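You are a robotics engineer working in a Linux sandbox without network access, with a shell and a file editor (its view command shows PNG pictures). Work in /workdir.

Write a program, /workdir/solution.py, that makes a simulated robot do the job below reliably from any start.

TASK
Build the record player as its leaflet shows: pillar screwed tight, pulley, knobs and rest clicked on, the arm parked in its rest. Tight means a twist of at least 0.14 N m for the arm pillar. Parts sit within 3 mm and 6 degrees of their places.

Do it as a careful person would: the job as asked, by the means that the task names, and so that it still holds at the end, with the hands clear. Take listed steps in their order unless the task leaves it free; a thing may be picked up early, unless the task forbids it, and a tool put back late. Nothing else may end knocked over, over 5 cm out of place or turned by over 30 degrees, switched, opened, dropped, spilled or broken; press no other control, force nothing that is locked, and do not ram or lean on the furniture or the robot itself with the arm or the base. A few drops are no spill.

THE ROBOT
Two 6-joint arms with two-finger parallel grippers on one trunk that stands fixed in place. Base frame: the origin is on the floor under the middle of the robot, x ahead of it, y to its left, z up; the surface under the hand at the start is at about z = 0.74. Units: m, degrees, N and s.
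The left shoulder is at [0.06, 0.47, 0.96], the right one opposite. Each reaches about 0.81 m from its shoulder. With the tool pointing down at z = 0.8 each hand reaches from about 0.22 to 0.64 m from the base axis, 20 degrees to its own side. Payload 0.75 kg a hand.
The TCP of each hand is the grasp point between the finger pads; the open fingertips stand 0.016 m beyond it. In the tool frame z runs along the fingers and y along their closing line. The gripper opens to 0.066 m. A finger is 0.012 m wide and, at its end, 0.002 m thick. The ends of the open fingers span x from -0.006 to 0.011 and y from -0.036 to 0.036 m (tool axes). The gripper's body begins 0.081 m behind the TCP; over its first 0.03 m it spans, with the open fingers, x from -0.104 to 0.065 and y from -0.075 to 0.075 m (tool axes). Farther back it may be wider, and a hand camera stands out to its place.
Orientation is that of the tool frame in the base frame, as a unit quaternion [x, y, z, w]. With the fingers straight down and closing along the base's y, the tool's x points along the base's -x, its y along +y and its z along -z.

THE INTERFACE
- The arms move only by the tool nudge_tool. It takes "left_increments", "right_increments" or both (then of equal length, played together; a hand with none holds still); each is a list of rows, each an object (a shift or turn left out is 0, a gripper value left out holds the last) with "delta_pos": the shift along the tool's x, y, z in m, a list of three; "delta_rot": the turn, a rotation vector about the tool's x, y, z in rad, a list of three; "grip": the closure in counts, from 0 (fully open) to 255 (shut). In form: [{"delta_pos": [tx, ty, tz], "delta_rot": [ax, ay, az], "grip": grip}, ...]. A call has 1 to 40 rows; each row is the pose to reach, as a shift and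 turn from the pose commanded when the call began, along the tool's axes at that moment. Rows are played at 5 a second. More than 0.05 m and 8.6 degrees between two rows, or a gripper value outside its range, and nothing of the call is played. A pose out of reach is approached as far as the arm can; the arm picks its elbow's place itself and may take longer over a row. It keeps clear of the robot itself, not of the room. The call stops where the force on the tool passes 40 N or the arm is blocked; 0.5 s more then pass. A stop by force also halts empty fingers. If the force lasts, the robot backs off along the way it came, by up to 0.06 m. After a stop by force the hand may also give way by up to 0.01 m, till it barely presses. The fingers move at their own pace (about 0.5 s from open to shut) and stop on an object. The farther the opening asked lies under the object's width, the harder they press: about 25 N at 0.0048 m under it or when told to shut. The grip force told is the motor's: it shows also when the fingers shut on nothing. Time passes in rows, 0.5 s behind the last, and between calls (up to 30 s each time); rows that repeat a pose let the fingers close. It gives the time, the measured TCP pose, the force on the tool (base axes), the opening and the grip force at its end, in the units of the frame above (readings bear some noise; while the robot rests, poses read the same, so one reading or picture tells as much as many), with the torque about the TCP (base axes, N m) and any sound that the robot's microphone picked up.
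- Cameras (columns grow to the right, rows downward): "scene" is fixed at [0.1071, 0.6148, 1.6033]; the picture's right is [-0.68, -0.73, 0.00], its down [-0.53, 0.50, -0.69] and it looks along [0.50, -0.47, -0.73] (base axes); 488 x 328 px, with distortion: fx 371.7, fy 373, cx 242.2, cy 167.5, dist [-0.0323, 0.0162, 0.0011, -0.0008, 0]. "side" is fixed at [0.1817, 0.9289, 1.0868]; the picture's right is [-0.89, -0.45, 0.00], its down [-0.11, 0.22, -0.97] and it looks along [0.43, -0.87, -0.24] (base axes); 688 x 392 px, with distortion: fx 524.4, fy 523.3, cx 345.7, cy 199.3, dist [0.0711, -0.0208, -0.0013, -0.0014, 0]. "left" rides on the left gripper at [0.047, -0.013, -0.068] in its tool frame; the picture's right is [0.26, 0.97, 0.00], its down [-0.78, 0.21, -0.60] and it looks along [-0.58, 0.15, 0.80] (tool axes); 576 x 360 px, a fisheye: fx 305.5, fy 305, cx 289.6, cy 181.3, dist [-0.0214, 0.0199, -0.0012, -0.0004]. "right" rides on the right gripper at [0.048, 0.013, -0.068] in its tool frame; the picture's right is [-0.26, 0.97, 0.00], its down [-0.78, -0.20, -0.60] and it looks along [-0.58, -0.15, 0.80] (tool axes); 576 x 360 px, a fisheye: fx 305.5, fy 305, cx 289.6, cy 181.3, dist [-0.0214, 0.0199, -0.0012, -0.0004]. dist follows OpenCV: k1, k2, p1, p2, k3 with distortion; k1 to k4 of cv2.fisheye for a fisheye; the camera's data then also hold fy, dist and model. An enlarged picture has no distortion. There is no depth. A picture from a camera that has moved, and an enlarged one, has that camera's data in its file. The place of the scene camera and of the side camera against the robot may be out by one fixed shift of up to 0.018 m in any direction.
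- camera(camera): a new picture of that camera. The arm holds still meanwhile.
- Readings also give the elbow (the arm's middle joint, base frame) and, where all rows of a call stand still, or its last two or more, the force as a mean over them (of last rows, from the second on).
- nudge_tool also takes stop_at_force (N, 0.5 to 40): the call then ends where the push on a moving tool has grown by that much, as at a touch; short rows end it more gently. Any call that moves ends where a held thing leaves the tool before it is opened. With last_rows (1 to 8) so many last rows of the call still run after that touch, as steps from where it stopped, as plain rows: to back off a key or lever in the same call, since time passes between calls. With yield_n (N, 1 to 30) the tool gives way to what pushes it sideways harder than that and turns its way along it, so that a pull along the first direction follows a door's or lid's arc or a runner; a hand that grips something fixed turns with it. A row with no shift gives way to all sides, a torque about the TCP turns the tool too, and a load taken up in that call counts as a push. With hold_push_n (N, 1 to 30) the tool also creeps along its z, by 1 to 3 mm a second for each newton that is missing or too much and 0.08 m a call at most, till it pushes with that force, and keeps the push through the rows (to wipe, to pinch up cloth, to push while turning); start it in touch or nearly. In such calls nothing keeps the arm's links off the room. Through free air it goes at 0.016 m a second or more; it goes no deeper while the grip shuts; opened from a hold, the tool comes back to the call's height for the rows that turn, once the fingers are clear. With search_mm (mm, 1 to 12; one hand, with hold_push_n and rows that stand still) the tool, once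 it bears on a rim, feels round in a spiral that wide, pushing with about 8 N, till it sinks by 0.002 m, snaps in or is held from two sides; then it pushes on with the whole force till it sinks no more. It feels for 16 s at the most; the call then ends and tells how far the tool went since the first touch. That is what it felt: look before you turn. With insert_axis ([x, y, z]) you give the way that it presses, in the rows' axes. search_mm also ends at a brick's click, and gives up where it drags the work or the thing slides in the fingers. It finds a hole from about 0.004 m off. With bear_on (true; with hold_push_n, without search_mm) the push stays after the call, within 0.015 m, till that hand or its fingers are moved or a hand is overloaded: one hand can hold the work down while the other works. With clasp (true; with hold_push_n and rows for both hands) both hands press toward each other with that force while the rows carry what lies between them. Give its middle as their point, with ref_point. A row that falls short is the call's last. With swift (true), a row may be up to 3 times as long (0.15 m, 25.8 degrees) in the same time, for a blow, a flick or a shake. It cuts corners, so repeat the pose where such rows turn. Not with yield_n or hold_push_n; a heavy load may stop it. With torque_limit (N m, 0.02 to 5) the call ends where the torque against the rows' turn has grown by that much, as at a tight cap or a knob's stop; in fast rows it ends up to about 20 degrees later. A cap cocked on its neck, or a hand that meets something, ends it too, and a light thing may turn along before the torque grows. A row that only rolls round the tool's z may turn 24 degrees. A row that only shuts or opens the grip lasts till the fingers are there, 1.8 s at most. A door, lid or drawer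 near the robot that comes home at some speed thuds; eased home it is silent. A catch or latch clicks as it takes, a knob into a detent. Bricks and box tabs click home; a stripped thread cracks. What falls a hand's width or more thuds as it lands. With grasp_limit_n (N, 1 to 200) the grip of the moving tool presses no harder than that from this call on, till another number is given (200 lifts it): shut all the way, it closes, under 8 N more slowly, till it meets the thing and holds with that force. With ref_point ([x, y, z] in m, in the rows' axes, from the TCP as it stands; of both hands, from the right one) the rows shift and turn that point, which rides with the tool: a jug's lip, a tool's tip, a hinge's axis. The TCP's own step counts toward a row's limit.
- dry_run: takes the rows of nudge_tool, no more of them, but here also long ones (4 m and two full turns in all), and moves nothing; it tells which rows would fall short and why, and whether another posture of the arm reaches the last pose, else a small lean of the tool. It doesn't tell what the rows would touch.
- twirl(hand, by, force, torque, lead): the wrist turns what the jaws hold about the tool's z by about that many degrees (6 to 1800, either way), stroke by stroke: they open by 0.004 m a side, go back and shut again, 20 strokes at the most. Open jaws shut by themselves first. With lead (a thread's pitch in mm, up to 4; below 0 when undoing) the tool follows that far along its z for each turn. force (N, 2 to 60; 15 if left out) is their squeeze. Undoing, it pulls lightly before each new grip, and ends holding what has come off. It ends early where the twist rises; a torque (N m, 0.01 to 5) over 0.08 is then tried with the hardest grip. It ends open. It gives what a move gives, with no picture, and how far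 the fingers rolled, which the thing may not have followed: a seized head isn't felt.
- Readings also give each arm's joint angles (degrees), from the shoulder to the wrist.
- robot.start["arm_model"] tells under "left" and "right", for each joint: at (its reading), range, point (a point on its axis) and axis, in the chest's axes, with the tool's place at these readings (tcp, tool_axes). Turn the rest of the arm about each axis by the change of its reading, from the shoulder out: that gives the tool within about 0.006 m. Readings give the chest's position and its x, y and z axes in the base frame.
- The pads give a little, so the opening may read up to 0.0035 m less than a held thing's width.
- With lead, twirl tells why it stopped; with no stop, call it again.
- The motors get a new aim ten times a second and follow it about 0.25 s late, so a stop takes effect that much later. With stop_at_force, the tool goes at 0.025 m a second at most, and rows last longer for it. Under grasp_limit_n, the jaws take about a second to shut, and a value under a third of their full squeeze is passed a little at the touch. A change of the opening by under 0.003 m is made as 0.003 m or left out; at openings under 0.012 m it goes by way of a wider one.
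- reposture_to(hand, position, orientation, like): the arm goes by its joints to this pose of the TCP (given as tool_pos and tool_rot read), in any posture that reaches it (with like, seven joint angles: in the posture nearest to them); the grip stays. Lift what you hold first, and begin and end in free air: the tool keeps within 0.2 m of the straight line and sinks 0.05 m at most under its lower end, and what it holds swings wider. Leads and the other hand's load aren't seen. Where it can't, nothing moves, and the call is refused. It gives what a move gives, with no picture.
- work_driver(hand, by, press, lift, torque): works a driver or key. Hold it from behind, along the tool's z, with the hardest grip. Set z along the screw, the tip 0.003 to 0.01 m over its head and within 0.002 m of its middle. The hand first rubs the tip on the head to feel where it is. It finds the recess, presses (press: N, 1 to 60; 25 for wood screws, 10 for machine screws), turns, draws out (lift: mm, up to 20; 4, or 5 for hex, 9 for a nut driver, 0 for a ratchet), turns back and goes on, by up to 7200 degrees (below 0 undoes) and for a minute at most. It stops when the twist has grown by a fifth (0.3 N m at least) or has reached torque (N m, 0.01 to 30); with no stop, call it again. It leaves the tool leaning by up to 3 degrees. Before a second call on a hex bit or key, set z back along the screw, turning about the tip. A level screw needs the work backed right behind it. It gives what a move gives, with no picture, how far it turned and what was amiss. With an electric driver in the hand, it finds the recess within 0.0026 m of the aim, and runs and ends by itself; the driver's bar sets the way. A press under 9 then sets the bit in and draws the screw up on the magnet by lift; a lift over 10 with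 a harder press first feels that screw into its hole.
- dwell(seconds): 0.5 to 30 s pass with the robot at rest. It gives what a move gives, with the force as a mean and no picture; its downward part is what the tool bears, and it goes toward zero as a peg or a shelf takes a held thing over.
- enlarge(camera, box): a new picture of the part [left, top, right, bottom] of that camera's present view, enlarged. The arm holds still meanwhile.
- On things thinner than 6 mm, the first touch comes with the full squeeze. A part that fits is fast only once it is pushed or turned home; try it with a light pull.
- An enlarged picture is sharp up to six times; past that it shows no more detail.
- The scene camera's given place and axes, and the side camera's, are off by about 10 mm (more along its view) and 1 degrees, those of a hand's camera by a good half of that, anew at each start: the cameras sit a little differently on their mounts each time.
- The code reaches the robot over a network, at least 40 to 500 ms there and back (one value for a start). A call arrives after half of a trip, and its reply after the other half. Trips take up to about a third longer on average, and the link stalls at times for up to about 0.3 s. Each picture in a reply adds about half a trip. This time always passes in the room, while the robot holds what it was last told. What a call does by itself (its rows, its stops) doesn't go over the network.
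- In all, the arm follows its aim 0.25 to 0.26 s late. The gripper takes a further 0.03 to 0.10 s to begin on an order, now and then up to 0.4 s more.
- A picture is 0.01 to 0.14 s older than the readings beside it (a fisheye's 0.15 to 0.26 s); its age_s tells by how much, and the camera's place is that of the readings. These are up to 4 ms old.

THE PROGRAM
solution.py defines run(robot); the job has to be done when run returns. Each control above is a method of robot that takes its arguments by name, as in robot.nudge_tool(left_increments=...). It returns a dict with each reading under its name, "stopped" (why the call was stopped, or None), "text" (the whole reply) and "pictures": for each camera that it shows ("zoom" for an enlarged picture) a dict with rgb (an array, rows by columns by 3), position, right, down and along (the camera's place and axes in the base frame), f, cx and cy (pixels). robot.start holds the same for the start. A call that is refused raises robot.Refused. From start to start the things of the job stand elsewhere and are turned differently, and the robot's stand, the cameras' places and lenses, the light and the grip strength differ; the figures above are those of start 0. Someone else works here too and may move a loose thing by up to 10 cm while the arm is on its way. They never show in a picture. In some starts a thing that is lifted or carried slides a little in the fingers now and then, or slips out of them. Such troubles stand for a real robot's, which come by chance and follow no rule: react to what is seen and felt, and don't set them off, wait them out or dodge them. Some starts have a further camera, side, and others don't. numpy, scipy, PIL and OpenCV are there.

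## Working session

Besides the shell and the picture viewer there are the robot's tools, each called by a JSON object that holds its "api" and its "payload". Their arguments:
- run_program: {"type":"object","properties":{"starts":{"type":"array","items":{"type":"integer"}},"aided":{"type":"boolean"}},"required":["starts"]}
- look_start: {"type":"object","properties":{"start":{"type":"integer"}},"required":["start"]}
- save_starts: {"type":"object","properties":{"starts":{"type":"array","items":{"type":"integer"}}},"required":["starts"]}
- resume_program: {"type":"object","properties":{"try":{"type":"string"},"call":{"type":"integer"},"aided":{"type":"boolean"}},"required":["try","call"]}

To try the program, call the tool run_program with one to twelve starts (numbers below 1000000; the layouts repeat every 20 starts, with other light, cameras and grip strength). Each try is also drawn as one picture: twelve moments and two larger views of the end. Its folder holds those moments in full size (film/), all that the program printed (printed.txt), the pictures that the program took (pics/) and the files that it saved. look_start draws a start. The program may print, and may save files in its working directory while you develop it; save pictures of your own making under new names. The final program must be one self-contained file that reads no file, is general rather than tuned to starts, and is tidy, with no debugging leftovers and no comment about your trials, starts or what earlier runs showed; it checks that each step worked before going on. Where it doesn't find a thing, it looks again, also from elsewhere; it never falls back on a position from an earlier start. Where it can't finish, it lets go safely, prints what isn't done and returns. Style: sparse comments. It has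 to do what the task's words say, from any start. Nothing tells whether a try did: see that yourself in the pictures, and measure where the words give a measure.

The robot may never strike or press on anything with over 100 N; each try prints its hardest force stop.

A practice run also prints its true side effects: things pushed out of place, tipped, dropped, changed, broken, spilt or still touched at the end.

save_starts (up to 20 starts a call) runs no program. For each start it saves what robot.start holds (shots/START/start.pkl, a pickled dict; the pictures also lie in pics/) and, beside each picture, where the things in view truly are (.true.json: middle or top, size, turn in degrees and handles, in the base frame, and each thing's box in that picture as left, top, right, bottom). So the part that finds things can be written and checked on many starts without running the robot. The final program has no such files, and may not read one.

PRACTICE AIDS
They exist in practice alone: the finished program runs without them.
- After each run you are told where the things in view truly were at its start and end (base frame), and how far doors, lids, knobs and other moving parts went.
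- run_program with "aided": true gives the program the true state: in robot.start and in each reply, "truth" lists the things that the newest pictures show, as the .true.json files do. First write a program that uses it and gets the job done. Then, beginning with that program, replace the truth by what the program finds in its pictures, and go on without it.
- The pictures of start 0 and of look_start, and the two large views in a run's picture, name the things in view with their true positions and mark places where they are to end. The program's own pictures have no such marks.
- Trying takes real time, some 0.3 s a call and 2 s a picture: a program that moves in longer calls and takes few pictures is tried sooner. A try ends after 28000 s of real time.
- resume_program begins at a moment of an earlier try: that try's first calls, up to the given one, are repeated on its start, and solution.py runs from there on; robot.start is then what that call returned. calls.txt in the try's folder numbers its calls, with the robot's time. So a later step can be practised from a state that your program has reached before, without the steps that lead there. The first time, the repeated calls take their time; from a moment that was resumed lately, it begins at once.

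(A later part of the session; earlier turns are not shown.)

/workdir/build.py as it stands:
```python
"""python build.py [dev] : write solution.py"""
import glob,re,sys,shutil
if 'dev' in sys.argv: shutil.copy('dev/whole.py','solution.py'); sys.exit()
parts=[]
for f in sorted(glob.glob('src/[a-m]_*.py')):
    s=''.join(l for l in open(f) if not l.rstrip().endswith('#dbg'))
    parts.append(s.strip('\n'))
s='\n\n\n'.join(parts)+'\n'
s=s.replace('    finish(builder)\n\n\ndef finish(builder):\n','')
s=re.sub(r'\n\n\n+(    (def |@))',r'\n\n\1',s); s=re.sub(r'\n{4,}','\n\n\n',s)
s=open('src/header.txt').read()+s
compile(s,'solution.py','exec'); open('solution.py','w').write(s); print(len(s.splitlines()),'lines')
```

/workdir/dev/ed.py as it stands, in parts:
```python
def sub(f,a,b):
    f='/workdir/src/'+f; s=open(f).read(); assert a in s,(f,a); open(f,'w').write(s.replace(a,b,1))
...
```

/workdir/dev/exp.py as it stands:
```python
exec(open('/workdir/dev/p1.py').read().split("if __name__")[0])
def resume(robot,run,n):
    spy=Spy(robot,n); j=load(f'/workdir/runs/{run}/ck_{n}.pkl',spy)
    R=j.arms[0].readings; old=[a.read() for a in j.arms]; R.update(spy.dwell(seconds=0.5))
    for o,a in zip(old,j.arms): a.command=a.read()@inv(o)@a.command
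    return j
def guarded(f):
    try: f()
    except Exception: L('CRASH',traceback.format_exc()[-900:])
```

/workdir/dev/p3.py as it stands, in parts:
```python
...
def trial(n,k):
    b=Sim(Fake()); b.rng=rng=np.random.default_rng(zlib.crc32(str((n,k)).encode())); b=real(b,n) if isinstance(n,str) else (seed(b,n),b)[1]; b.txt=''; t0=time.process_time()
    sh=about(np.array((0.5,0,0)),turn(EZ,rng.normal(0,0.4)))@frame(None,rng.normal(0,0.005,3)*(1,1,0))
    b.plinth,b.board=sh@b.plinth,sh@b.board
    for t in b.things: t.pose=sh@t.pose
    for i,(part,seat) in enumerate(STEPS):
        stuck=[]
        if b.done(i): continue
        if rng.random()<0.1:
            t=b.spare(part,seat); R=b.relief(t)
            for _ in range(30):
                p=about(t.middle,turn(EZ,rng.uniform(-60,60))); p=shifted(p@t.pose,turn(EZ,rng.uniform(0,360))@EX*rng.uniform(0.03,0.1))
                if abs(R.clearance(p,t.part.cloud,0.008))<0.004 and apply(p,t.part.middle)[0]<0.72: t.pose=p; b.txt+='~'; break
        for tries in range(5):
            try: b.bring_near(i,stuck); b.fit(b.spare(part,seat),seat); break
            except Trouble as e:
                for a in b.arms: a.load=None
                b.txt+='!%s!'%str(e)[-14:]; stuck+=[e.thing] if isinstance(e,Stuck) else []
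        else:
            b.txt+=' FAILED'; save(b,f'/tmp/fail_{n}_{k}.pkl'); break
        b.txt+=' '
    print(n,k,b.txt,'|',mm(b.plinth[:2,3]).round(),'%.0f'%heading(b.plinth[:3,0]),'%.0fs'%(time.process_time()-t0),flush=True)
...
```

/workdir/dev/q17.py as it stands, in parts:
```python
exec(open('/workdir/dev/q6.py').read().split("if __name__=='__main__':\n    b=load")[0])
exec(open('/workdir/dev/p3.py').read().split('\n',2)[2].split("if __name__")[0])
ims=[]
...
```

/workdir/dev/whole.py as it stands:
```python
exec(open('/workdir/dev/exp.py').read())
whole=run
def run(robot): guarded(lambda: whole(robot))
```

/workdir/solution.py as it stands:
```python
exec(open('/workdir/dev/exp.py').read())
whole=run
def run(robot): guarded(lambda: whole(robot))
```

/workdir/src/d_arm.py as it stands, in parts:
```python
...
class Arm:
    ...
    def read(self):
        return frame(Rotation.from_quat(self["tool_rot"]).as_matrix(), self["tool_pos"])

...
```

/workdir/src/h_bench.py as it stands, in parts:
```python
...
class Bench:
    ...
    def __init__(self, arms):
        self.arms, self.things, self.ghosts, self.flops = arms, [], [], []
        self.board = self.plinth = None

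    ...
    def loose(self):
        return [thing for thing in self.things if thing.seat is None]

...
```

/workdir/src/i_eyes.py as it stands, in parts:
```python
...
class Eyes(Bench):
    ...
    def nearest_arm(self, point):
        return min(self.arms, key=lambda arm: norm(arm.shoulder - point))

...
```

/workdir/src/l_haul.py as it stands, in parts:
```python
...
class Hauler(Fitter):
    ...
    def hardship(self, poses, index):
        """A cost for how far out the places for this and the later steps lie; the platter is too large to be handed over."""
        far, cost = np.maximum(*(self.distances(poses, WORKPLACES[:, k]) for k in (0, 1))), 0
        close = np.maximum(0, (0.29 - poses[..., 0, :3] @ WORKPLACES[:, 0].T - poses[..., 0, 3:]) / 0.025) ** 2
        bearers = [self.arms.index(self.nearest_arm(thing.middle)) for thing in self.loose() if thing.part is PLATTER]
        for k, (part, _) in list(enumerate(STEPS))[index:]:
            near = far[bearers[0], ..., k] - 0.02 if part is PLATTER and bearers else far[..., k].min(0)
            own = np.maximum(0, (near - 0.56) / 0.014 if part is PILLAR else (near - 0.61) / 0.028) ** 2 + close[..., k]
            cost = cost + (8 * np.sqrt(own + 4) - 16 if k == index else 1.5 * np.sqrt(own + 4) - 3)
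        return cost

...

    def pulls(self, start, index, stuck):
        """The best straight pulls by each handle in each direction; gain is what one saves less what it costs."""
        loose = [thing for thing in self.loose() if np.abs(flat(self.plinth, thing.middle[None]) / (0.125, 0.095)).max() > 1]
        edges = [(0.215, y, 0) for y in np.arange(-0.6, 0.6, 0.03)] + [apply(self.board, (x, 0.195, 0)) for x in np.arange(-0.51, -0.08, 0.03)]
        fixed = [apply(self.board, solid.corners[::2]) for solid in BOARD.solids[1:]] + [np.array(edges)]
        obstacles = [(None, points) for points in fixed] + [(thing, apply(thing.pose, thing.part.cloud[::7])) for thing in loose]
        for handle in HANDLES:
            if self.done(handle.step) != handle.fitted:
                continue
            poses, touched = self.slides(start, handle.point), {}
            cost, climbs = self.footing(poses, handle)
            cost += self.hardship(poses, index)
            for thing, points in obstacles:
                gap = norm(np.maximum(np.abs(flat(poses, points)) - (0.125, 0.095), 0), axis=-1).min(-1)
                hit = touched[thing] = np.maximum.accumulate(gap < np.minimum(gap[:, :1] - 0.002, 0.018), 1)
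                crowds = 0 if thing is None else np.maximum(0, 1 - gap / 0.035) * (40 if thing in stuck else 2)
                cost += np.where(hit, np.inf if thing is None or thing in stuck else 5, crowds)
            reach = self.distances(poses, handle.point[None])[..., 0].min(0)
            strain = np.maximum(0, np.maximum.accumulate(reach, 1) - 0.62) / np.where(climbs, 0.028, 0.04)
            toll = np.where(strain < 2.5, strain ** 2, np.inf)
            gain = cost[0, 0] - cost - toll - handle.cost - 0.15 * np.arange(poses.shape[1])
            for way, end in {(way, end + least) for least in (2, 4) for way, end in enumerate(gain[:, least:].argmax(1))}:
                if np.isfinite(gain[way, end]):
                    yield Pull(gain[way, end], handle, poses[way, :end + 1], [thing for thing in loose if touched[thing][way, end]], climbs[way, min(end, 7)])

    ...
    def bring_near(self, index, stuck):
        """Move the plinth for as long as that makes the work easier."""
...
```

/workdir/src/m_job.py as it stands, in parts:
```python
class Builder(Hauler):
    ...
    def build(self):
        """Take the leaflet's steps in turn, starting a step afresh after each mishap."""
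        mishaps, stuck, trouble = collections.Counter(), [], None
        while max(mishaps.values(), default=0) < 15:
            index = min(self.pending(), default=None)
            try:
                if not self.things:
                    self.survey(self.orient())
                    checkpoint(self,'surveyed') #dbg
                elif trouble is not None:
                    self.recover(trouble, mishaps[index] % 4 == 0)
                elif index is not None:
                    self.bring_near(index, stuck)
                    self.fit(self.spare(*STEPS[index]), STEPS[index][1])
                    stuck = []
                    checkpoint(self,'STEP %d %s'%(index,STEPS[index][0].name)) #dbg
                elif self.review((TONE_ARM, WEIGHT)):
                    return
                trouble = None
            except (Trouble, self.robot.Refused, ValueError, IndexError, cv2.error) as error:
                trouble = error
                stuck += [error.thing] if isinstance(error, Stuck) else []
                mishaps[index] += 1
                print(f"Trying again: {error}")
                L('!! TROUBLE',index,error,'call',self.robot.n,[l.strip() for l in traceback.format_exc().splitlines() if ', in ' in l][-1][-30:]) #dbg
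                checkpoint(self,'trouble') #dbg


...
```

```bash
cd /workdir && cat src/k_fit.py src/e_room.py
```

```text
TIGHT, THREAD = 0.2, 7.8 * MM


class Fitter(Hands):
    """Putting parts onto the plinth."""

    def peeks(self, arm, tool, target):
        """Two poses near a tool pose from which the camera sees a target past the load."""
        relief = self.relief(arm.load)
        shifts = np.array([(x, y, z) for x, y in grid(0.15, 0.025)[:, :2] for z in (0.012, 0.03, 0.05)])
        poses = np.array([shifted(tool, shift) for shift in shifts])
        cost = arm.strain(poses) + norm(shifts, axis=1) / 0.03 + np.where(relief.clearance(poses, arm.cloud(), 0.012) > 0.014, 0, np.inf)
        seen = arm.sees(apply(inv(tool), target + 5 * MM * AXES - shifts[:, None]), arm.pinch, (25, 25, 550, 335))
        eyes = (poses @ arm.mount)[:, :3, 3]
        rays = unit(eyes - target)
        cost += 12 * (1 - seen.mean(1)) + 6 * relief.hides(target + 4 * MM * EZ, eyes)
        pairs = cost[:, None] + cost + np.maximum(0, 22 - np.degrees(np.arccos(np.clip(rays @ rays.T, -1, 1)))) / 3
        if not np.isfinite(pairs.min()):
            raise Trouble("the place cannot be seen")
        return sorted(poses[list(np.unravel_index(pairs.argmin(), pairs.shape))], key=lambda pose: -apart(pose, tool)[0])

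    def aim(self, arm, seat):
        """Measure the host from near where the hand will work, and the load once more; gives the host's pose."""
        part = arm.load.part
        host, mouth = self.host(part), seat[:3, 3] - part.way * part.depth
        target = seat[:3, 3] if part is TONE_ARM else mouth
        close, wide = [], []
        for pose in self.peeks(arm, host @ frame(seat[:3, :3], mouth) @ inv(arm.held), apply(host, target)):
            self.go(arm, pose)
            close.append(arm.zoom(apply(host, target), 0.032))
            wide.append(arm.view(WIDE))
            for view in (close[-1], wide[-1]):
                view.block([(solid, view.tool @ arm.held, 1.5 * MM) for solid in part.shape.solids])
        self.gauge(arm)
        plain = self.refit_plinth(wide)
        host, near = self.host(part), (self.built() if part.host is None else part.host.shape).around(target, 0.03)
        pose, met = track(close, near, host, target, 0.005, 0.15 if part.host is None else 1)
        L('aim met %.2f'%met,mm(apply(pose,target)-apply(host,target)),dpose(host,pose),[show(v,[(near,pose)],'aim') for v in close]) #dbg
        if met < (0.45 if plain else 0.6):
            raise Trouble(f"the place for the {part.name} does not show")
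        return pose

    def refit_plinth(self, views):
        shape = self.built()
        pose = refine(views, shape, self.plinth, (8, 6, 4, 3, 2), (0.002, 0.5))[0]
        met = np.mean([refine([view], shape, pose, (3, 2), (0.3 * MM, 0.1))[1] for view in views])
        L('plinth met %.2f'%met,dpose(self.plinth,pose),[show(v,[(shape,pose)],'plinth') for v in views[:1]]) #dbg
        if met > 0.42:
            self.place_plinth(pose)
        return met > 0.42

    def enter(self, arm, home, way, depth, lead_in):
        """Bring the load's mouth over its pin and feel it on; tell whether it went."""
        mouth, across = arm.held[:3, 3], swing(EZ, way * np.sign(way[2] + 1e-9))
        self.go(arm, shifted(home, -way * (depth + 0.014)))
        for x, y in ((0, 0), (1, 0), (-0.5, 0.87), (-0.5, -0.87)):
            line = shifted(home, across @ (x, y, 0) * 1.3 * MM)
            arm.feed(shifted(line, -way * (depth - lead_in - MM)), way, mouth, slow=lead_in + 6 * MM)
            self.where(arm,home,way,'  fed') #dbg
            for force in (2, 4):
                left = arm.miss(line, mouth) @ way
                if left > depth - lead_in:
                    ensure(arm.bear(shifted(line, -way * (left - MM)), way, force, mouth, stir=1.2 * MM))
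                    self.where(arm,home,way,'  stirred') #dbg
            miss = arm.miss(home, mouth)
            if miss @ way < depth - lead_in and norm(np.cross(miss, way)) < 3 * MM:
                return True
            ensure(arm.bear(shifted(line, -way * (depth + 0.01)), -way, 0, mouth))
        return False

    def push_home(self, arm, home, way, mouth, forces, clicks, give=3 * MM):
        """Push along the line on which a part went on, harder and harder, till it clicks or is home; tell whether it did.
        The work may give way by so much."""
        miss = arm.miss(home, mouth)
        line, arm.heard = shifted(home, way * (miss @ way) - miss), ""
        for force in forces:
            for _ in range(12):
                left = arm.miss(line, mouth) @ way
                goal = shifted(line, -way * max(0, left - 3 * MM)) if left > 0 else arm.pose
                stopped = arm.bear(goal, way, force, mouth, stir=0.5 * MM * (force == 6 and left > 4 * MM))
                self.where(arm,home,way,'  push %d'%force,mouth) #dbg
                now = arm.miss(line, mouth) @ way
                if "snap" in arm.heard or stopped or now < -give:
                    return "snap" in arm.heard or (not clicks and now < 1.5 * MM)
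                if left - now < MM:
                    break
            if force >= 6 and not clicks and now < 1.5 * MM:
                return True
        return False

    def press(self, thing, seat):
        """Press a part that sits on its pin with the shut fingertips; tell whether it clicked."""
        part, relief, way = thing.part, self.relief(thing), -self.plinth[:3, 2]
        grasps = part.spins[:, None] @ np.array([g[0] for g in pinches((0, 0, part.crown), EX, 0, 0)])
        grasps = grasps[grasps[..., 2, 2] < -0.75]
        tools = thing.pose @ grasps
        cost = np.array([arm.strain(tools) for arm in self.arms]) + 10 * (1 + grasps[:, 2, 2]) + relief.crowding(tools, 0)
        if not np.isfinite(cost.min()):
            raise Stuck(thing)
        i, g = np.unravel_index(cost.argmin(), cost.shape)
        arm, short = self.arms[i], self.misfit(thing, seat)[0]
        thing.pose = self.seize(Move(arm, grasps[g], 0, grasps[g], 0, thing.pose, True), part.shape, thing.pose, part.middle, part.radius, relief)
        done = self.push_home(arm, shifted(thing.pose @ grasps[g], (short + 2 * MM) * way), way, TIP, (6, *range(13, 42, 4)), True, 0.016)
        self.release(arm)
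        return arm, done

    def where(self,a,home,way,tag,p=None): #dbg
        m=a.miss(home,a.held[:3,3] if p is None else p); L(tag,'left',mm(m@way),'side',mm(m-way*(m@way)),'ang %.1f'%apart(home,a.pose)[1],'F',a['force'],'T',a['torque'],'w',a['width'],a.heard,self.robot.n) #dbg

    def strokes(self, arm, axis, tool, relief):
        """How far the hand on the pillar can turn back, and forward, about an axis."""
        turned = axis @ np.array([frame(turn(EZ, -a)) for a in np.arange(-330, 331, 10)]) @ inv(axis) @ tool
        free = (arm.strain(turned) < 1.2) & np.isfinite(relief.crowding(frame(None, 2 * MM * EZ) @ turned, 0.022 + 3 * GAP))
        smooth = np.abs(np.diff(arm.joints(turned)[0][:, 5])) < 40
        return 10 * np.cumprod(free[32::-1] & smooth[32::-1]).sum(), 10 * np.cumprod(free[34:] & smooth[33:]).sum()

    def screw(self, arm, axis, height):
        """Turn the pillar down its stud from a height, stroke by stroke, till the twist rises; tell whether it did."""
        relief, stops, spun = self.relief(arm.load), 0, heading((inv(axis) @ arm.pose @ arm.held)[:3, 0])

        def tool(spun, height):
            return axis @ frame(turn(EZ, spun), max(height, 0) * EZ) @ inv(arm.held)

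        while height > -3 * LEAD:
            back, forward = self.strokes(arm, axis, tool(spun, height), relief)
            L('  stroke h',mm(height),back,forward,dpose(tool(spun,height),arm.pose),'T',arm['torque'],'F',arm['force'],'w',arm['width'],arm.heard,self.robot.n) #dbg
            if forward >= 30:
                fast = (height - 1.2 * MM) / LEAD * 360
                turns = np.arange(0, min(forward, fast) + 1, 8.0) if fast > 30 else np.arange(0, forward + 1, 4.0)
                path = [tool(spun - a, height - a / 360 * LEAD) for a in turns[1:]]
                stopped = arm.follow(path, -2 * axis[:3, 2], arm.held[:3, 3], torque_limit=TIGHT)
                turned = turns[-1] if not stopped else (spun + 10 - heading((inv(axis) @ arm.pose @ arm.held)[:3, 0])) % 360 - 10
                spun, height, stops = spun - turned, height - turned / 360 * LEAD, bool(stopped) * (1 + stops * (turned < 12))
                L('   stop',stopped,'by %.1f'%turned,'h',mm(height),'T',arm['torque']) if stopped else 0 #dbg
                if stops == 2 or not self.holds(arm):
                    return self.holds(arm)
                if stopped:
                    arm.relax()
            elif back >= 30:
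                arm.relax()
                arm.grip(arm.pinch + 4 * GAP)
                ensure(arm.follow([tool(spun + a, height) for a in np.linspace(0, back, back // 8 + 2)[1:]]))
                spun += back
                for _ in range(4):
                    if norm(arm.miss(tool(spun, height))) > MM:
                        ensure(arm.correct(tool(spun, height)))
                self.clench(arm, arm.pinch)
            else:
                break
        return False

    def mount(self, arm, seat):
        """Put the load into a seat on its host and let go; tell whether it was felt to go home."""
        thing, part = arm.load, arm.load.part
        if self.threaded(thing):
            way, short = self.host(part)[:3, :3] @ part.way, self.misfit(thing, seat)[0]
            home, axis = shifted(arm.pose, short * way), frame(self.plinth[:3, :3], thing.pose[:3, 3] + short * way)
        else:
            if part is PILLAR:
                axis = self.plinth @ seat
                seat = seat @ frame(turn(EZ, self.strokes(arm, axis, shifted(axis @ inv(arm.held), 7 * MM * EZ), self.relief(thing))[0] - 10))
            for _ in range(2):
                host = self.aim(arm, seat)
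                home, way, axis, short = host @ seat @ inv(arm.held), host[:3, :3] @ part.way, host @ seat, THREAD
                if self.enter(arm, home, way, part.depth, 1.5 * MM if part is PILLAR else 3 * MM):
                    break
            else:
                raise Trouble(f"the {part.name} does not go onto its place")
        checkpoint(self,'entered') #dbg
        if part is PILLAR:
            done = self.screw(arm, axis, short)
        else:
            done = self.push_home(arm, home, way, arm.held[:3, 3], (2, 4, 6, 9, 13, 17, 21, 25, 29) if part.clicks else (2, 4, 6, 9, 12, 15), part.clicks)
        self.release(arm)
        return done

    def inspect(self, arm, thing, seat, within=3 * MM):
        """Look whether a part is in its seat, and note it as fitted or loose."""
        wide, thing.seat = [], None
        self.locate(arm, thing, wide)
        if not self.refit_plinth(wide):
            self.find_plinth(arm)
        short, beside, turned = self.misfit(thing, seat)
        L('SEAT',thing.part.name,'short',mm(short),'beside',mm(beside),'%.1f deg'%turned,mm((inv(self.host(thing.part))@thing.pose)[:3,3]-seat[:3,3])) #dbg
        if abs(short) < within and beside < 4.5 * MM and turned < 5:
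            self.settle_in(thing, seat)
        return thing.seat is not None

    def carry(self, thing, seat):
        """Bring a loose part to its seat, changing the grasp on the way where need be; gives the arm and whether it went home."""
        part = thing.part
        for _ in range(5):
            move = self.take(thing, lambda: self.plan(thing, (self.host(part) @ seat)[None], self.host(part)[:3, :3] @ part.run_up))
            if move.final:
                checkpoint(self,'picked') #dbg
                return move.arm, self.mount(move.arm, inv(self.host(part)) @ move.end)
            if part is TONE_ARM and move.end[2, 3] > PLATE:
                self.mount(move.arm, inv(self.plinth) @ move.end)
            else:
                self.lay(move.arm, move.end)
            checkpoint(self,'staged') #dbg
        raise Trouble(f"the {part.name} does not come to lie as it should")

    def fit(self, thing, seat):
        part = thing.part
        arm, done = self.press(thing, seat) if part.clicks and self.threaded(thing) else self.carry(thing, seat)
        if done and part.clicks:
            self.settle_in(thing, seat)
        elif not self.inspect(arm, thing, seat, 3 * MM if done else 2 * MM) or (not done and (part.clicks or part is PILLAR)):
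            thing.seat = None
            raise Trouble(f"the {part.name} is not home")
TABLE, BOARD_TOP, PLATE = 0.74, 0.75, 0.792
PLINTH, BOARD = plinth_shape(), board_shape()
STAND = box_shape((-100, 200), (-650, 650), (700, 885))
LEAFLET = box_shape((-520, -90), (195, 360), (-10, 260))


class Trouble(Exception):
    """A step did not go as it should."""


class Lost(Trouble):
    """A thing is not where it was."""

    def __init__(self, thing):
        super().__init__(f"the {thing.part.name} is no longer there")
        self.thing = thing


class Stuck(Trouble):
    """No grasp gets a thing to where it belongs."""

    def __init__(self, thing):
        super().__init__(f"there is no way to take the {thing.part.name}")
        self.thing = thing


def ensure(stopped):
    if stopped:
        raise Trouble(stopped)


class Relief:
    """The height of everything on the table, as a map."""
    CELL, LOW, SIZE = 1.0 * MM, np.array([0.05, -0.8]), (950, 1600)

    def __init__(self, placed):
        self.height = np.full(self.SIZE, TABLE, np.float32)
        for shape, pose in placed:
            for solid in shape.solids:
                self.lay(solid, pose)
        self._grown = {}

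    def lay(self, solid, pose):
        corners = apply(pose, solid.corners)
        cells = (corners[:, :2] - self.LOW) / self.CELL
        low, high = (np.clip(c, 0, self.SIZE).astype(int) for c in (cells.min(0), cells.max(0) + 2))
        x, y = (self.LOW[k] + np.arange(low[k], high[k]) * self.CELL for k in (0, 1))
        top, bottom = np.full((len(x), len(y)), 9.0), np.zeros((len(x), len(y)))
        for plane in solid.planes @ inv(pose):
            z = -(plane[0] * x[:, None] + plane[1] * y + plane[3]) / (plane[2] if abs(plane[2]) > 1e-6 else 1e-6)
            if plane[2] > -1e-6:
                top = np.minimum(top, z)
            else:
                bottom = np.maximum(bottom, z)
        patch = self.height[low[0]:high[0], low[1]:high[1]]
        patch[:] = np.maximum(patch, np.where(top >= bottom, top, 0))

    def under(self, points, radius=0.0):
        """The greatest height within a radius of each point."""
        k = 2 * round(radius / self.CELL) + 1
        if k not in self._grown:
            self._grown[k] = cv2.dilate(self.height, cv2.getStructuringElement(cv2.MORPH_ELLIPSE if k < 12 else cv2.MORPH_RECT, (k, k)))
        cells = np.clip(np.round((np.asarray(points)[..., :2] - self.LOW) / self.CELL).astype(int), 0, np.array(self.SIZE) - 1)
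        return self._grown[k][cells[..., 0], cells[..., 1]]

    def clearance(self, poses, cloud, radius=0.0):
        points = cloud @ np.swapaxes(poses[..., :3, :3], -1, -2) + poses[..., None, :3, 3]
        return (points[..., 2] - self.under(points, radius)).min(-1)

    def hides(self, points, eyes):
        """Whether something stands between points just over the ground and eyes."""
        lines = points[..., None, :] + unit(eyes - points)[..., None, :] * np.arange(0.012, 0.12, 0.005)[:, None]
        return (lines[..., 2] < self.under(lines, 3 * MM)).any(-1)

    def meets(self, eye, ray, above):
        """The place on the ground where a line of sight comes down to some height above it."""
        line = eye + ray * np.arange(0.05, 0.8, 0.002)[:, None]
        point = line[np.argmax(line[:, 2] < self.under(line) + above)]
        return np.r_[point[:2], self.under(point)]

    def crowding(self, poses, opening):
        """A cost for how near the hand comes to anything at these poses; infinite where it would touch."""
        fine, wide = (self.clearance(poses, finger_cloud(opening), radius) for radius in (2 * MM, 5 * MM))
        coarse = self.clearance(poses, body_cloud(opening), 9 * MM)
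        cost = np.maximum(0, 1 - coarse / 0.02) + np.interp(fine / MM, (0, 1, 3), (5, 0.7, 0)) + 1.5 * (wide < 0)
        return np.where((fine > 0) & (coarse > 4 * MM), cost, np.inf)


def lowest(poses, cloud):
    return (poses[..., 2, :3] @ cloud.T).min(-1) + poses[..., 2, 3]


def raised(arm, pose, cloud, level):
    """The pose lifted until the cloud is above a level, and drawn in as far as the arm's reach asks."""
    pose = shifted(pose, EZ * max(0, level - lowest(pose, cloud)))
    wrist = pose[:3, 3] - HAND * pose[:3, 2] - arm.shoulder
    out = norm(wrist[:2]) - np.sqrt(0.597 ** 2 - wrist[2] ** 2)
    return shifted(pose, -max(0, out) * unit(wrist * (1, 1, 0)))


def route(arm, goal, cloud, relief, floor):
    """Poses that go up, across and down to a goal, no higher than it takes."""
    for level in np.arange(floor, 0.96, 0.02):
        across = [raised(arm, M, cloud, level) for M in arm.sweep(*(raised(arm, pose, cloud, level) for pose in (arm.pose, goal)))]
        if relief.clearance(np.array(across), cloud, 0.02).min() > 0.022:
            break
    poses = [arm.pose]
    for pose in across + [goal]:
        if max(np.divide(apart(poses[-1], pose), (0.5 * MM, 0.2))) > 1:
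            poses += straight(poses[-1], pose, 0.035, 7.5)
    return poses[1:] or [goal]


def viewpoints(arm, point, distance, tilts=range(-10, 50, 10), yaws=range(-135, 136, 15)):
    """Tool poses that show a point above the fingertips, with the tilt and yaw of each."""
    tilt, yaw = np.array(list(itertools.product(tilts, yaws)), float).T
    mount = arm.mount
    ray = mount[:3, :3] @ unit((0, -0.27, 1))
    poses = np.tile(np.eye(4), (len(tilt), 1, 1))
    poses[:, :3, :3] = spin(2, heading(point - arm.shoulder)) @ spin(1, -tilt) @ spin(2, yaw) @ DOWN
    poses[:, :3, 3] = point - poses[:, :3, :3] @ (mount[:3, 3] + distance * ray)
    return poses, tilt, yaw
```

```bash
cd /workdir && cp -r src bak/0031 && cat > /tmp/e1.py <<'EOF'
exec(open('/workdir/dev/ed.py').read())
sub('h_bench.py','self.arms, self.things, self.ghosts, self.flops = arms, [], [], []','self.arms, self.things, self.ghosts, self.flops, self.stuck = arms, [], [], [], []')
sub('l_haul.py','''        """A cost for how far out the places for this and the later steps lie; the platter is too large to be handed over."""''',
'''        """A cost for how far out the places for this and the later steps lie; what cannot be handed over counts for its own arm."""''')
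sub('l_haul.py','''        bearers = [self.arms.index(self.nearest_arm(thing.middle)) for thing in self.loose() if thing.part is PLATTER]
''','''        bearers = {thing.part: self.arms.index(self.nearest_arm(thing.middle)) for thing in self.loose() if thing.part is PLATTER or thing in self.stuck}
''')
sub('l_haul.py','near = far[bearers[0], ..., k] - 0.02 if part is PLATTER and bearers else far[..., k].min(0)','near = far[bearers[part], ..., k] - 0.02 * (part is PLATTER) if part in bearers else far[..., k].min(0)')
s=open('/workdir/src/l_haul.py').read()
s=s.replace('index, stuck)','index)').replace('thing in stuck','thing in self.stuck')
open('/workdir/src/l_haul.py','w').write(s)
sub('m_job.py','mishaps, stuck, trouble = collections.Counter(), [], None','mishaps, trouble = collections.Counter(), None')
sub('m_job.py','self.bring_near(index, stuck)','self.bring_near(index)')
sub('m_job.py','                    stuck = []\n','                    self.stuck = []\n')
sub('m_job.py','                stuck += [','                self.stuck += [')
s=open('/workdir/dev/p3.py').read()
s=s.replace("        stuck=[]\n","        b.stuck=[]\n").replace('b.bring_near(i,stuck)','b.bring_near(i)').replace('; stuck+=[','; b.stuck+=[')
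open('/workdir/dev/p3.py','w').write(s)
EOF
python /tmp/e1.py; grep -n "stuck" src/*.py dev/exp.py dev/p1.py dev/p2.py | cut -c1-200; time python dev/p3.py 0:2 029_117 024_89
```

```text
src/h_bench.py:28:        self.arms, self.things, self.ghosts, self.flops, self.stuck = arms, [], [], [], []
src/l_haul.py:45:        bearers = {thing.part: self.arms.index(self.nearest_arm(thing.middle)) for thing in self.loose() if thing.part is PLATTER or thing in self.stuck}
src/l_haul.py:77:                crowds = 0 if thing is None else np.maximum(0, 1 - gap / 0.035) * (40 if thing in self.stuck else 2)
src/l_haul.py:78:                cost += np.where(hit, np.inf if thing is None or thing in self.stuck else 5, crowds)
src/m_job.py:64:                    self.stuck = []
src/m_job.py:71:                self.stuck += [error.thing] if isinstance(error, Stuck) else []
029_117 0 <r^lrr^<<<l l l l l <l r r(4)l !balance weight!<<r r  | [396. -85.] 34 24s
029_117 1 <r^llr^^<<l <l l l l <l rr r(5)l rl r  | [407.  68.] -16 22s
024_89 0 l l l l l rl ~!e the arm rest!<!e the arm rest!!e the arm rest!!e the arm rest!!e the arm rest! FAILED | [366.  41.] 4 7s
024_89 1 ~l l l l ~l <rl r(5)l rll rl r  | [436. 138.] -13 18s
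real	1m8.982s
user	1m12.302s
sys	0m0.723s
```

```bash
cd /workdir && cat dev/exp.py; cat src/i_eyes.py
```

```text
exec(open('/workdir/dev/p1.py').read().split("if __name__")[0])
def resume(robot,run,n):
    spy=Spy(robot,n); j=load(f'/workdir/runs/{run}/ck_{n}.pkl',spy)
    R=j.arms[0].readings; old=[a.read() for a in j.arms]; R.update(spy.dwell(seconds=0.5))
    for o,a in zip(old,j.arms): a.command=a.read()@inv(o)@a.command
    return j
def guarded(f):
    try: f()
    except Exception: L('CRASH',traceback.format_exc()[-900:])
def haunting(ghosts, part, pose):
    """How often a part was sought in vain near a pose."""
    return sum(ghost.part is part and norm(ghost.middle - apply(pose, part.middle)) < 0.035 for ghost in ghosts)


class Eyes(Bench):
    """Moving the hands about, and finding things with their cameras."""

    def __init__(self, robot):
        readings = dict(robot.start)
        super().__init__([Arm(robot, side, readings) for side in ("left", "right")])
        self.robot, self.active = robot, None

    def nearest_arm(self, point):
        return min(self.arms, key=lambda arm: norm(arm.shoulder - point))

    def park(self, arm):
        self.go(arm, frame(turn(EZ, -20 * arm.sign) @ DOWN, (0.33, 0.42 * arm.sign, 1.0)))
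        self.active = None

    def go(self, arm, pose, opening=None):
        """Travel to a pose over everything on the table, once the other arm is out of the way."""
        if self.active not in (None, arm):
            self.park(self.active)
        self.active = arm
        for _ in range(3):
            ensure(arm.follow(route(arm, pose, arm.cloud(), self.relief(arm.load), 0.865 if arm.load is None else 0.805), grip=opening))
            L('     feed go',dpose(pose,arm.pose),arm.sag) #dbg
            if max(np.divide(apart(arm.pose, pose), (0.02, 4))) < 1:
                return arm.tare()
            L('  resync',dpose(pose,arm.pose)) #dbg
            arm.command, arm.slack = arm.read(), np.zeros(6)
        raise Trouble("the arm does not get where it is sent")

    def overlook(self, arm, point, distance, yaw=0, tilt=15):
        """The tool pose nearest a wanted yaw and tilt from which a point shows at some distance, or None."""
        poses, tilts, yaws = viewpoints(arm, point, distance)
        cost = 3 * arm.strain(poses) + ((yaws - yaw) / 30) ** 2 + ((tilts - tilt) / 20) ** 2
        cost[self.relief(arm.load).clearance(poses, arm.cloud(), 0.03) < 0.04] = np.inf
        return poses[cost.argmin()] if np.isfinite(cost.min()) else None

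    def wide_view(self, arm, pose):
        self.go(arm, pose, None if arm.load else FULL_OPENING)
        view = arm.view(WIDE)
        if arm.green is None:
            arm.green = board_green([view])
            arm.seat_error = fit_fingers(arm, [view])[0]
            arm.place(view)
        return view

    def find_plinth(self, arm, degrees=90):
        """Look for the plinth as a whole, where it was and then elsewhere; gives the picture that shows it."""
        shape, face = self.built(), PLATE_AND_PLATTER if self.fitted(PLATTER) else PLATE_SLAB
        for tries, (shift, yaw) in enumerate(itertools.product(((0, 0), (0, 0.15), (0, -0.15), (-0.12, 0), (0.12, 0)), (0, 60 * arm.sign))):
            guess = shifted(self.plinth, (*shift, 0))
            pose = self.overlook(arm, guess[:3, 3], 0.33, yaw)
            if pose is not None:
                view = self.wide_view(arm, pose)
                pose, met = fit_plinth(view, shape, guess, 0.15, degrees, face)
                L('find plinth met %.2f'%met,dpose(self.plinth,pose),show(view,[(shape,pose)],'find')) #dbg
                if met > max(0.47, 0.55 - 0.02 * tries):
                    self.place_plinth(pose)
                    return view
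        raise Trouble("the plinth is not to be found")

    def orient(self):
        """Find the board and the plinth, and calibrate both arms on the plinth; gives the pictures taken."""
        for arm in self.arms:
            self.park(arm)
            arm.green = None
        scene = View(self.robot.camera(camera="scene")["pictures"]["scene"])
        scene.green = board_green([scene])
        self.board = spot_board(scene)
        scene.block([(LEAFLET.solids[0], self.board, 0)])
        self.plinth = spot(scene, PLATE_SLAB, frame(None, (*self.board[:2, 3], PLATE)), 0.14, 90)
        sightings, seats, taken = [], {}, {}
        for arm in sorted(self.arms, key=lambda arm: norm(arm.shoulder - self.plinth[:3, 3])):
            views = taken[arm] = [self.find_plinth(arm)]
            seats[arm] = arm.seat_error
            sightings.append((arm, views[0], inv(views[0].pose) @ self.plinth))
            for yaw, tilt, distance in ((-60, 30, 0.27), (-120, 10, 0.3), (60, 30, 0.27), (120, 10, 0.3), (0, 0, 0.26)):
                self.plinth = solve_offsets(sightings, self.plinth, seats)
                pose = self.overlook(arm, self.plinth[:3, 3], distance, yaw, tilt)
                if pose is not None:
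                    views.append(self.wide_view(arm, pose))
                    pose, met = fit_plinth(views[-1], PLINTH, self.plinth, 0.06, 5)
                    L(arm.side,len(views),'met %.2f'%met,dpose(self.plinth,pose)) #dbg
                    if met > 0.58:
                        sightings.append((arm, views[-1], inv(views[-1].pose) @ pose))
            arm.green, seats[arm] = board_green(views), fit_fingers(arm, views)[0]
            self.plinth = solve_offsets(sightings, self.plinth, seats)
        views = [arm.place(view) for arm in taken for view in taken[arm]]
        self.board = fit_board(views, self.board, self.plinth)
        L('plinth',dpose(np.eye(4),self.plinth),'board',dpose(np.eye(4),self.board),[a.offsets.round(1) for a in self.arms]) #dbg
        return views

    def screen(self, view, without=None):
        """Let the known things in a picture hide what lies behind them."""
        reach = np.arange(0.03, 0.7, 0.01)
        axis, spread = view.pose[:3, 3] + np.outer(reach, view.pose[:3, 2]), norm(view.centre / view.focal)
        known = {id(solid) + pose.sum() for solid, pose, _ in view.blockers}
        view.block([(solid, pose, -0.8 * MM) for shape, pose in self.placed(without)[1:] for solid in shape.solids if solid.paint != "green"
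                    and id(solid) + pose.sum() not in known and (solid.gap(apply(inv(pose), axis)) < reach * spread + 0.005).any()])
        return view

    def survey(self, views=(), near=None):
        """Look over the table, from new places each time, until no part is missing."""
        relief, views = self.relief(), list(views)
        cells = (0.52, 0, 0) + grid(0.72, 0.02)
        cells[:, 2] = relief.under(cells)
        cells = cells[(np.abs(cells[:, 0] - 0.52) < 0.31) & (cells[:, 2] < PLATE + 0.01)] + 0.004 * EZ
        worth = np.exp(-(self.off_board(cells) / 0.09) ** 2) if near is None else np.exp(-(norm(cells - near, axis=1) / 0.13) ** 2)
        options, seen = [], []
        for x, y, yaw in itertools.product((0.3, 0.42, 0.54, 0.66), np.arange(-0.55, 0.6, 0.1), (-45, 0, 45)):
            arm = self.nearest_arm((x, y, 0))
            poses, tilts, _ = viewpoints(arm, np.array((x, y, BOARD_TOP)), 0.34, yaws=(yaw,))
            cost = arm.strain(poses) + ((tilts - 15) / 25) ** 2 + np.where(relief.clearance(poses, OPEN_HAND, 0.03) > 0.04, 0, np.inf)
            if np.isfinite(cost.min()):
                options.append((arm, poses[cost.argmin()]))
                seen.append(self.coverage(*options[-1], cells, relief))
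        for view in views:
            worth *= 1 - 0.5 * self.coverage(view.arm, view.tool, cells, relief)
        worth += 0.004
        for count in (8, 5, 5, 6, 6) if near is None else (2, 3, 6, 6):
            batch = []
            for _ in range(count):
                k = (np.array(seen) @ worth).argmax()
                batch.append(options.pop(k))
                worth *= 1 - 0.7 * seen.pop(k)
            side = (self.active or self.arms[0]).sign
            views += [self.wide_view(*option) for option in sorted(batch, key=lambda o: (o[0].sign != side, o[1][1, 3] * -o[0].sign))]
            if not self.things:
                self.board = fit_board(views, self.board, self.plinth)
            known = len(self.ghosts)
            while not all([self.confirm(thing) for thing in self.recognise(views, self.ghosts[known:])]):
                pass
            if not self.missing():
                return

    @staticmethod
    def coverage(arm, tool, cells, relief):
        """How well each place on the ground shows from a tool pose."""
        eye, seen = (tool @ arm.mount)[:3, 3], arm.sees(apply(inv(tool), cells))
        seen[seen] = ~relief.hides(cells[seen], eye)
        return seen * np.clip((unit(eye - cells)[:, 2] - 0.45) / 0.35, 0, 1)

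    def patches(self, view, paint, relief):
        """The patches of a paint that lie on the ground in a picture, as (how well it shows, place, picture)."""
        maps = view.paints()
        count, labels, stats, centres = cv2.connectedComponentsWithStats(cv2.morphologyEx(np.uint8(maps[paint] > 127), cv2.MORPH_OPEN, np.ones((3, 3))))
        ground, found = maps["green"] // 2 + maps["wood"] // 2 + maps["cream"] // 2, []
        for (x, y, w, h, pixels), centre in zip(stats[1:], centres[1:]):
            eye, ray = view.pose[:3, 3], view.ray(centre)
            place = relief.meets(eye, ray, 0.009)
            pixel, box = norm(place - eye) / view.focal[0], np.s_[max(0, y - 8):y + h + 8, max(0, x - 8):x + w + 8]
            area, around = pixels * pixel ** 2, 2 * ground[box].sum() / max(1, maps["open"][box].sum() - 255 * pixels)
            if ray[2] < -0.5 and abs(place[0] - 0.52) < 0.33 and abs(place[1]) < 0.75 and place[2] < PLATE + 0.03 and around > 0.3:
                if 3e-3 < area < 0.03 if paint == "brown" else 4e-5 < area < 3e-3:
                    found.append((area / pixel * -ray[2], place, view))
        return found

    def doubt(self, part, pose):
        """What speaks against a find that lies off the board."""
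        return np.interp(self.off_board(apply(pose, part.middle)), (0, 0.02, 0.12, 0.3), (0, 0.06, 0.14, 0.4))

    def off_board(self, places):
        return norm(np.maximum(np.abs(apply(inv(self.board), places)[..., :2]) - (0.45, 0.19), 0), axis=-1)

    def recognise(self, views, refuted=()):
        """Add the missing parts that show in these pictures; gives those that need a closer look."""
        doubtful = []
        for paint in ("brown", "red", "brass", "black", "grey"):
            parts, fits = [part for part in self.missing() if part.paint == paint], []
            if not parts:
                continue
            relief, reach = self.relief(), max(0.016, 0.7 * max(part.radius for part in parts))
            patches = sorted((patch for view in views for patch in self.patches(self.screen(view), paint, relief)), key=lambda patch: -patch[0])
            for _ in range(len(parts) + 6):
                if patches:
                    place = patches[0][1]
                    best = list(dict.fromkeys(view for _, other, view in patches if norm((other - place)[:2]) < reach))[:2]
                    patches = [patch for patch in patches if norm((patch[1] - place)[:2]) >= reach]
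                    fits += [(part, *identify(best, part, place, reach, 3), best) for part in parts]
            L(paint,[(p.name[-4:],round(s,2),len(b)) for p,_,s,b in sorted(fits,key=lambda f:-f[2]) if s>0.4]) #dbg
            fits.sort(key=lambda fit: self.doubt(*fit[:2]) + 0.06 * haunting(self.ghosts, *fit[:2]) - fit[2])
            for part, pose, score, best in fits:
                thing = Thing(part, frame(turn(EY, 45)))
                thing.put(pose)
                merit = min(score - 0.04, score - self.doubt(part, pose)) - haunting(refuted, part, pose)
                if merit > 0.5 and part in self.missing() and all(norm(t.middle - thing.middle) > 0.012 for t in self.things):
                    self.things.append(thing)
                    doubtful += [thing] * int(merit < 0.72 or len(best) < 2 or paint in ("black", "grey"))
                    L(' found',part.name,mm(thing.middle),'tilt %.0f'%angle(thing.pose[:3,2],EZ),'%.2f'%score,show(best[0],[(part.shape,pose)],part.name)) #dbg
        return doubtful

    def confirm(self, thing):
        """Look closely at a find, and drop it if it is none."""
        try:
            self.locate(self.nearest_arm(thing.middle), thing, expected=False)
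        except Lost:
            self.things.remove(thing)
            self.ghosts.append(thing)
        return thing in self.things

    def standpoints(self, arm, thing):
        """Two poses that show a thing closely from well apart."""
        relief, point = self.relief(thing), thing.middle
        poses, _, yaw = (np.concatenate(x) for x in zip(*[viewpoints(arm, point, d + 1.3 * thing.part.radius) for d in (0.125, 0.2)]))
        eyes = (poses @ arm.mount)[:, :3, 3]
        rays = unit(eyes - point)
        cost = arm.strain(poses) + 20 * (rays[:, 2] - 0.85) ** 2 + (yaw / 150) ** 2 + 3 * relief.hides(point, eyes) + 25 * norm(eyes - point, axis=1)
        cost[relief.clearance(poses, OPEN_HAND, 0.02) < 0.022] = np.inf
        pairs = cost[:, None] + cost + 12 * np.maximum(0, rays @ rays.T - 0.72) + ((yaw[:, None] - yaw) / 200) ** 2
        if not np.isfinite(pairs.min()):
            raise Lost(thing)
        return sorted(poses[list(np.unravel_index(pairs.argmin(), pairs.shape))], key=lambda pose: apart(pose, arm.pose)[1])

    def locate(self, arm, thing, wide=None, expected=True):
        """Measure a thing's pose from two sides."""
        part, views = thing.part, []
        for pose in self.standpoints(arm, thing):
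            self.go(arm, pose, FULL_OPENING)
            views.append(self.screen(arm.zoom(thing.middle, part.radius + 0.02), thing))
            if wide is not None:
                wide.append(arm.view(WIDE))
        fits = [identify(views, part, np.r_[thing.middle[:2], lowest(thing.pose, part.cloud)], 0.02),
                likeness(views, part, track(views, part.shape, thing.pose, part.middle, 0.01, 8)[0])]
        pose, score = polish(views, part, *max(fits, key=lambda fit: fit[1]))
        L('locate',part.name,'%.2f'%score,dpose(thing.pose,pose),[show(v,[(part.shape,pose)],part.name) for v in views]) #dbg
        score -= 0.15 * (self.relief(thing).clearance(pose, part.cloud, 4 * MM) > 0.012 or lowest(pose, part.cloud) < TABLE - 0.012)
        in_place = norm(apply(pose, part.middle) - thing.middle) < 6 * MM and part.turned(pose, thing.pose) < 15
        if score < (0.63 if not in_place else 0.52 if expected else max(0.54, 0.63 - 0.03 * haunting(self.ghosts, part, pose))):
            raise Lost(thing)
        thing.put(pose)
```

```bash
cd /workdir && python build.py && cp solution.py /tmp/self.py && python build.py dev && free -m
```

```text
2179 lines
               total        used        free      shared  buff/cache   available
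Mem:            3984         344        3518          13         372        3640
Swap:              0           0           0
```

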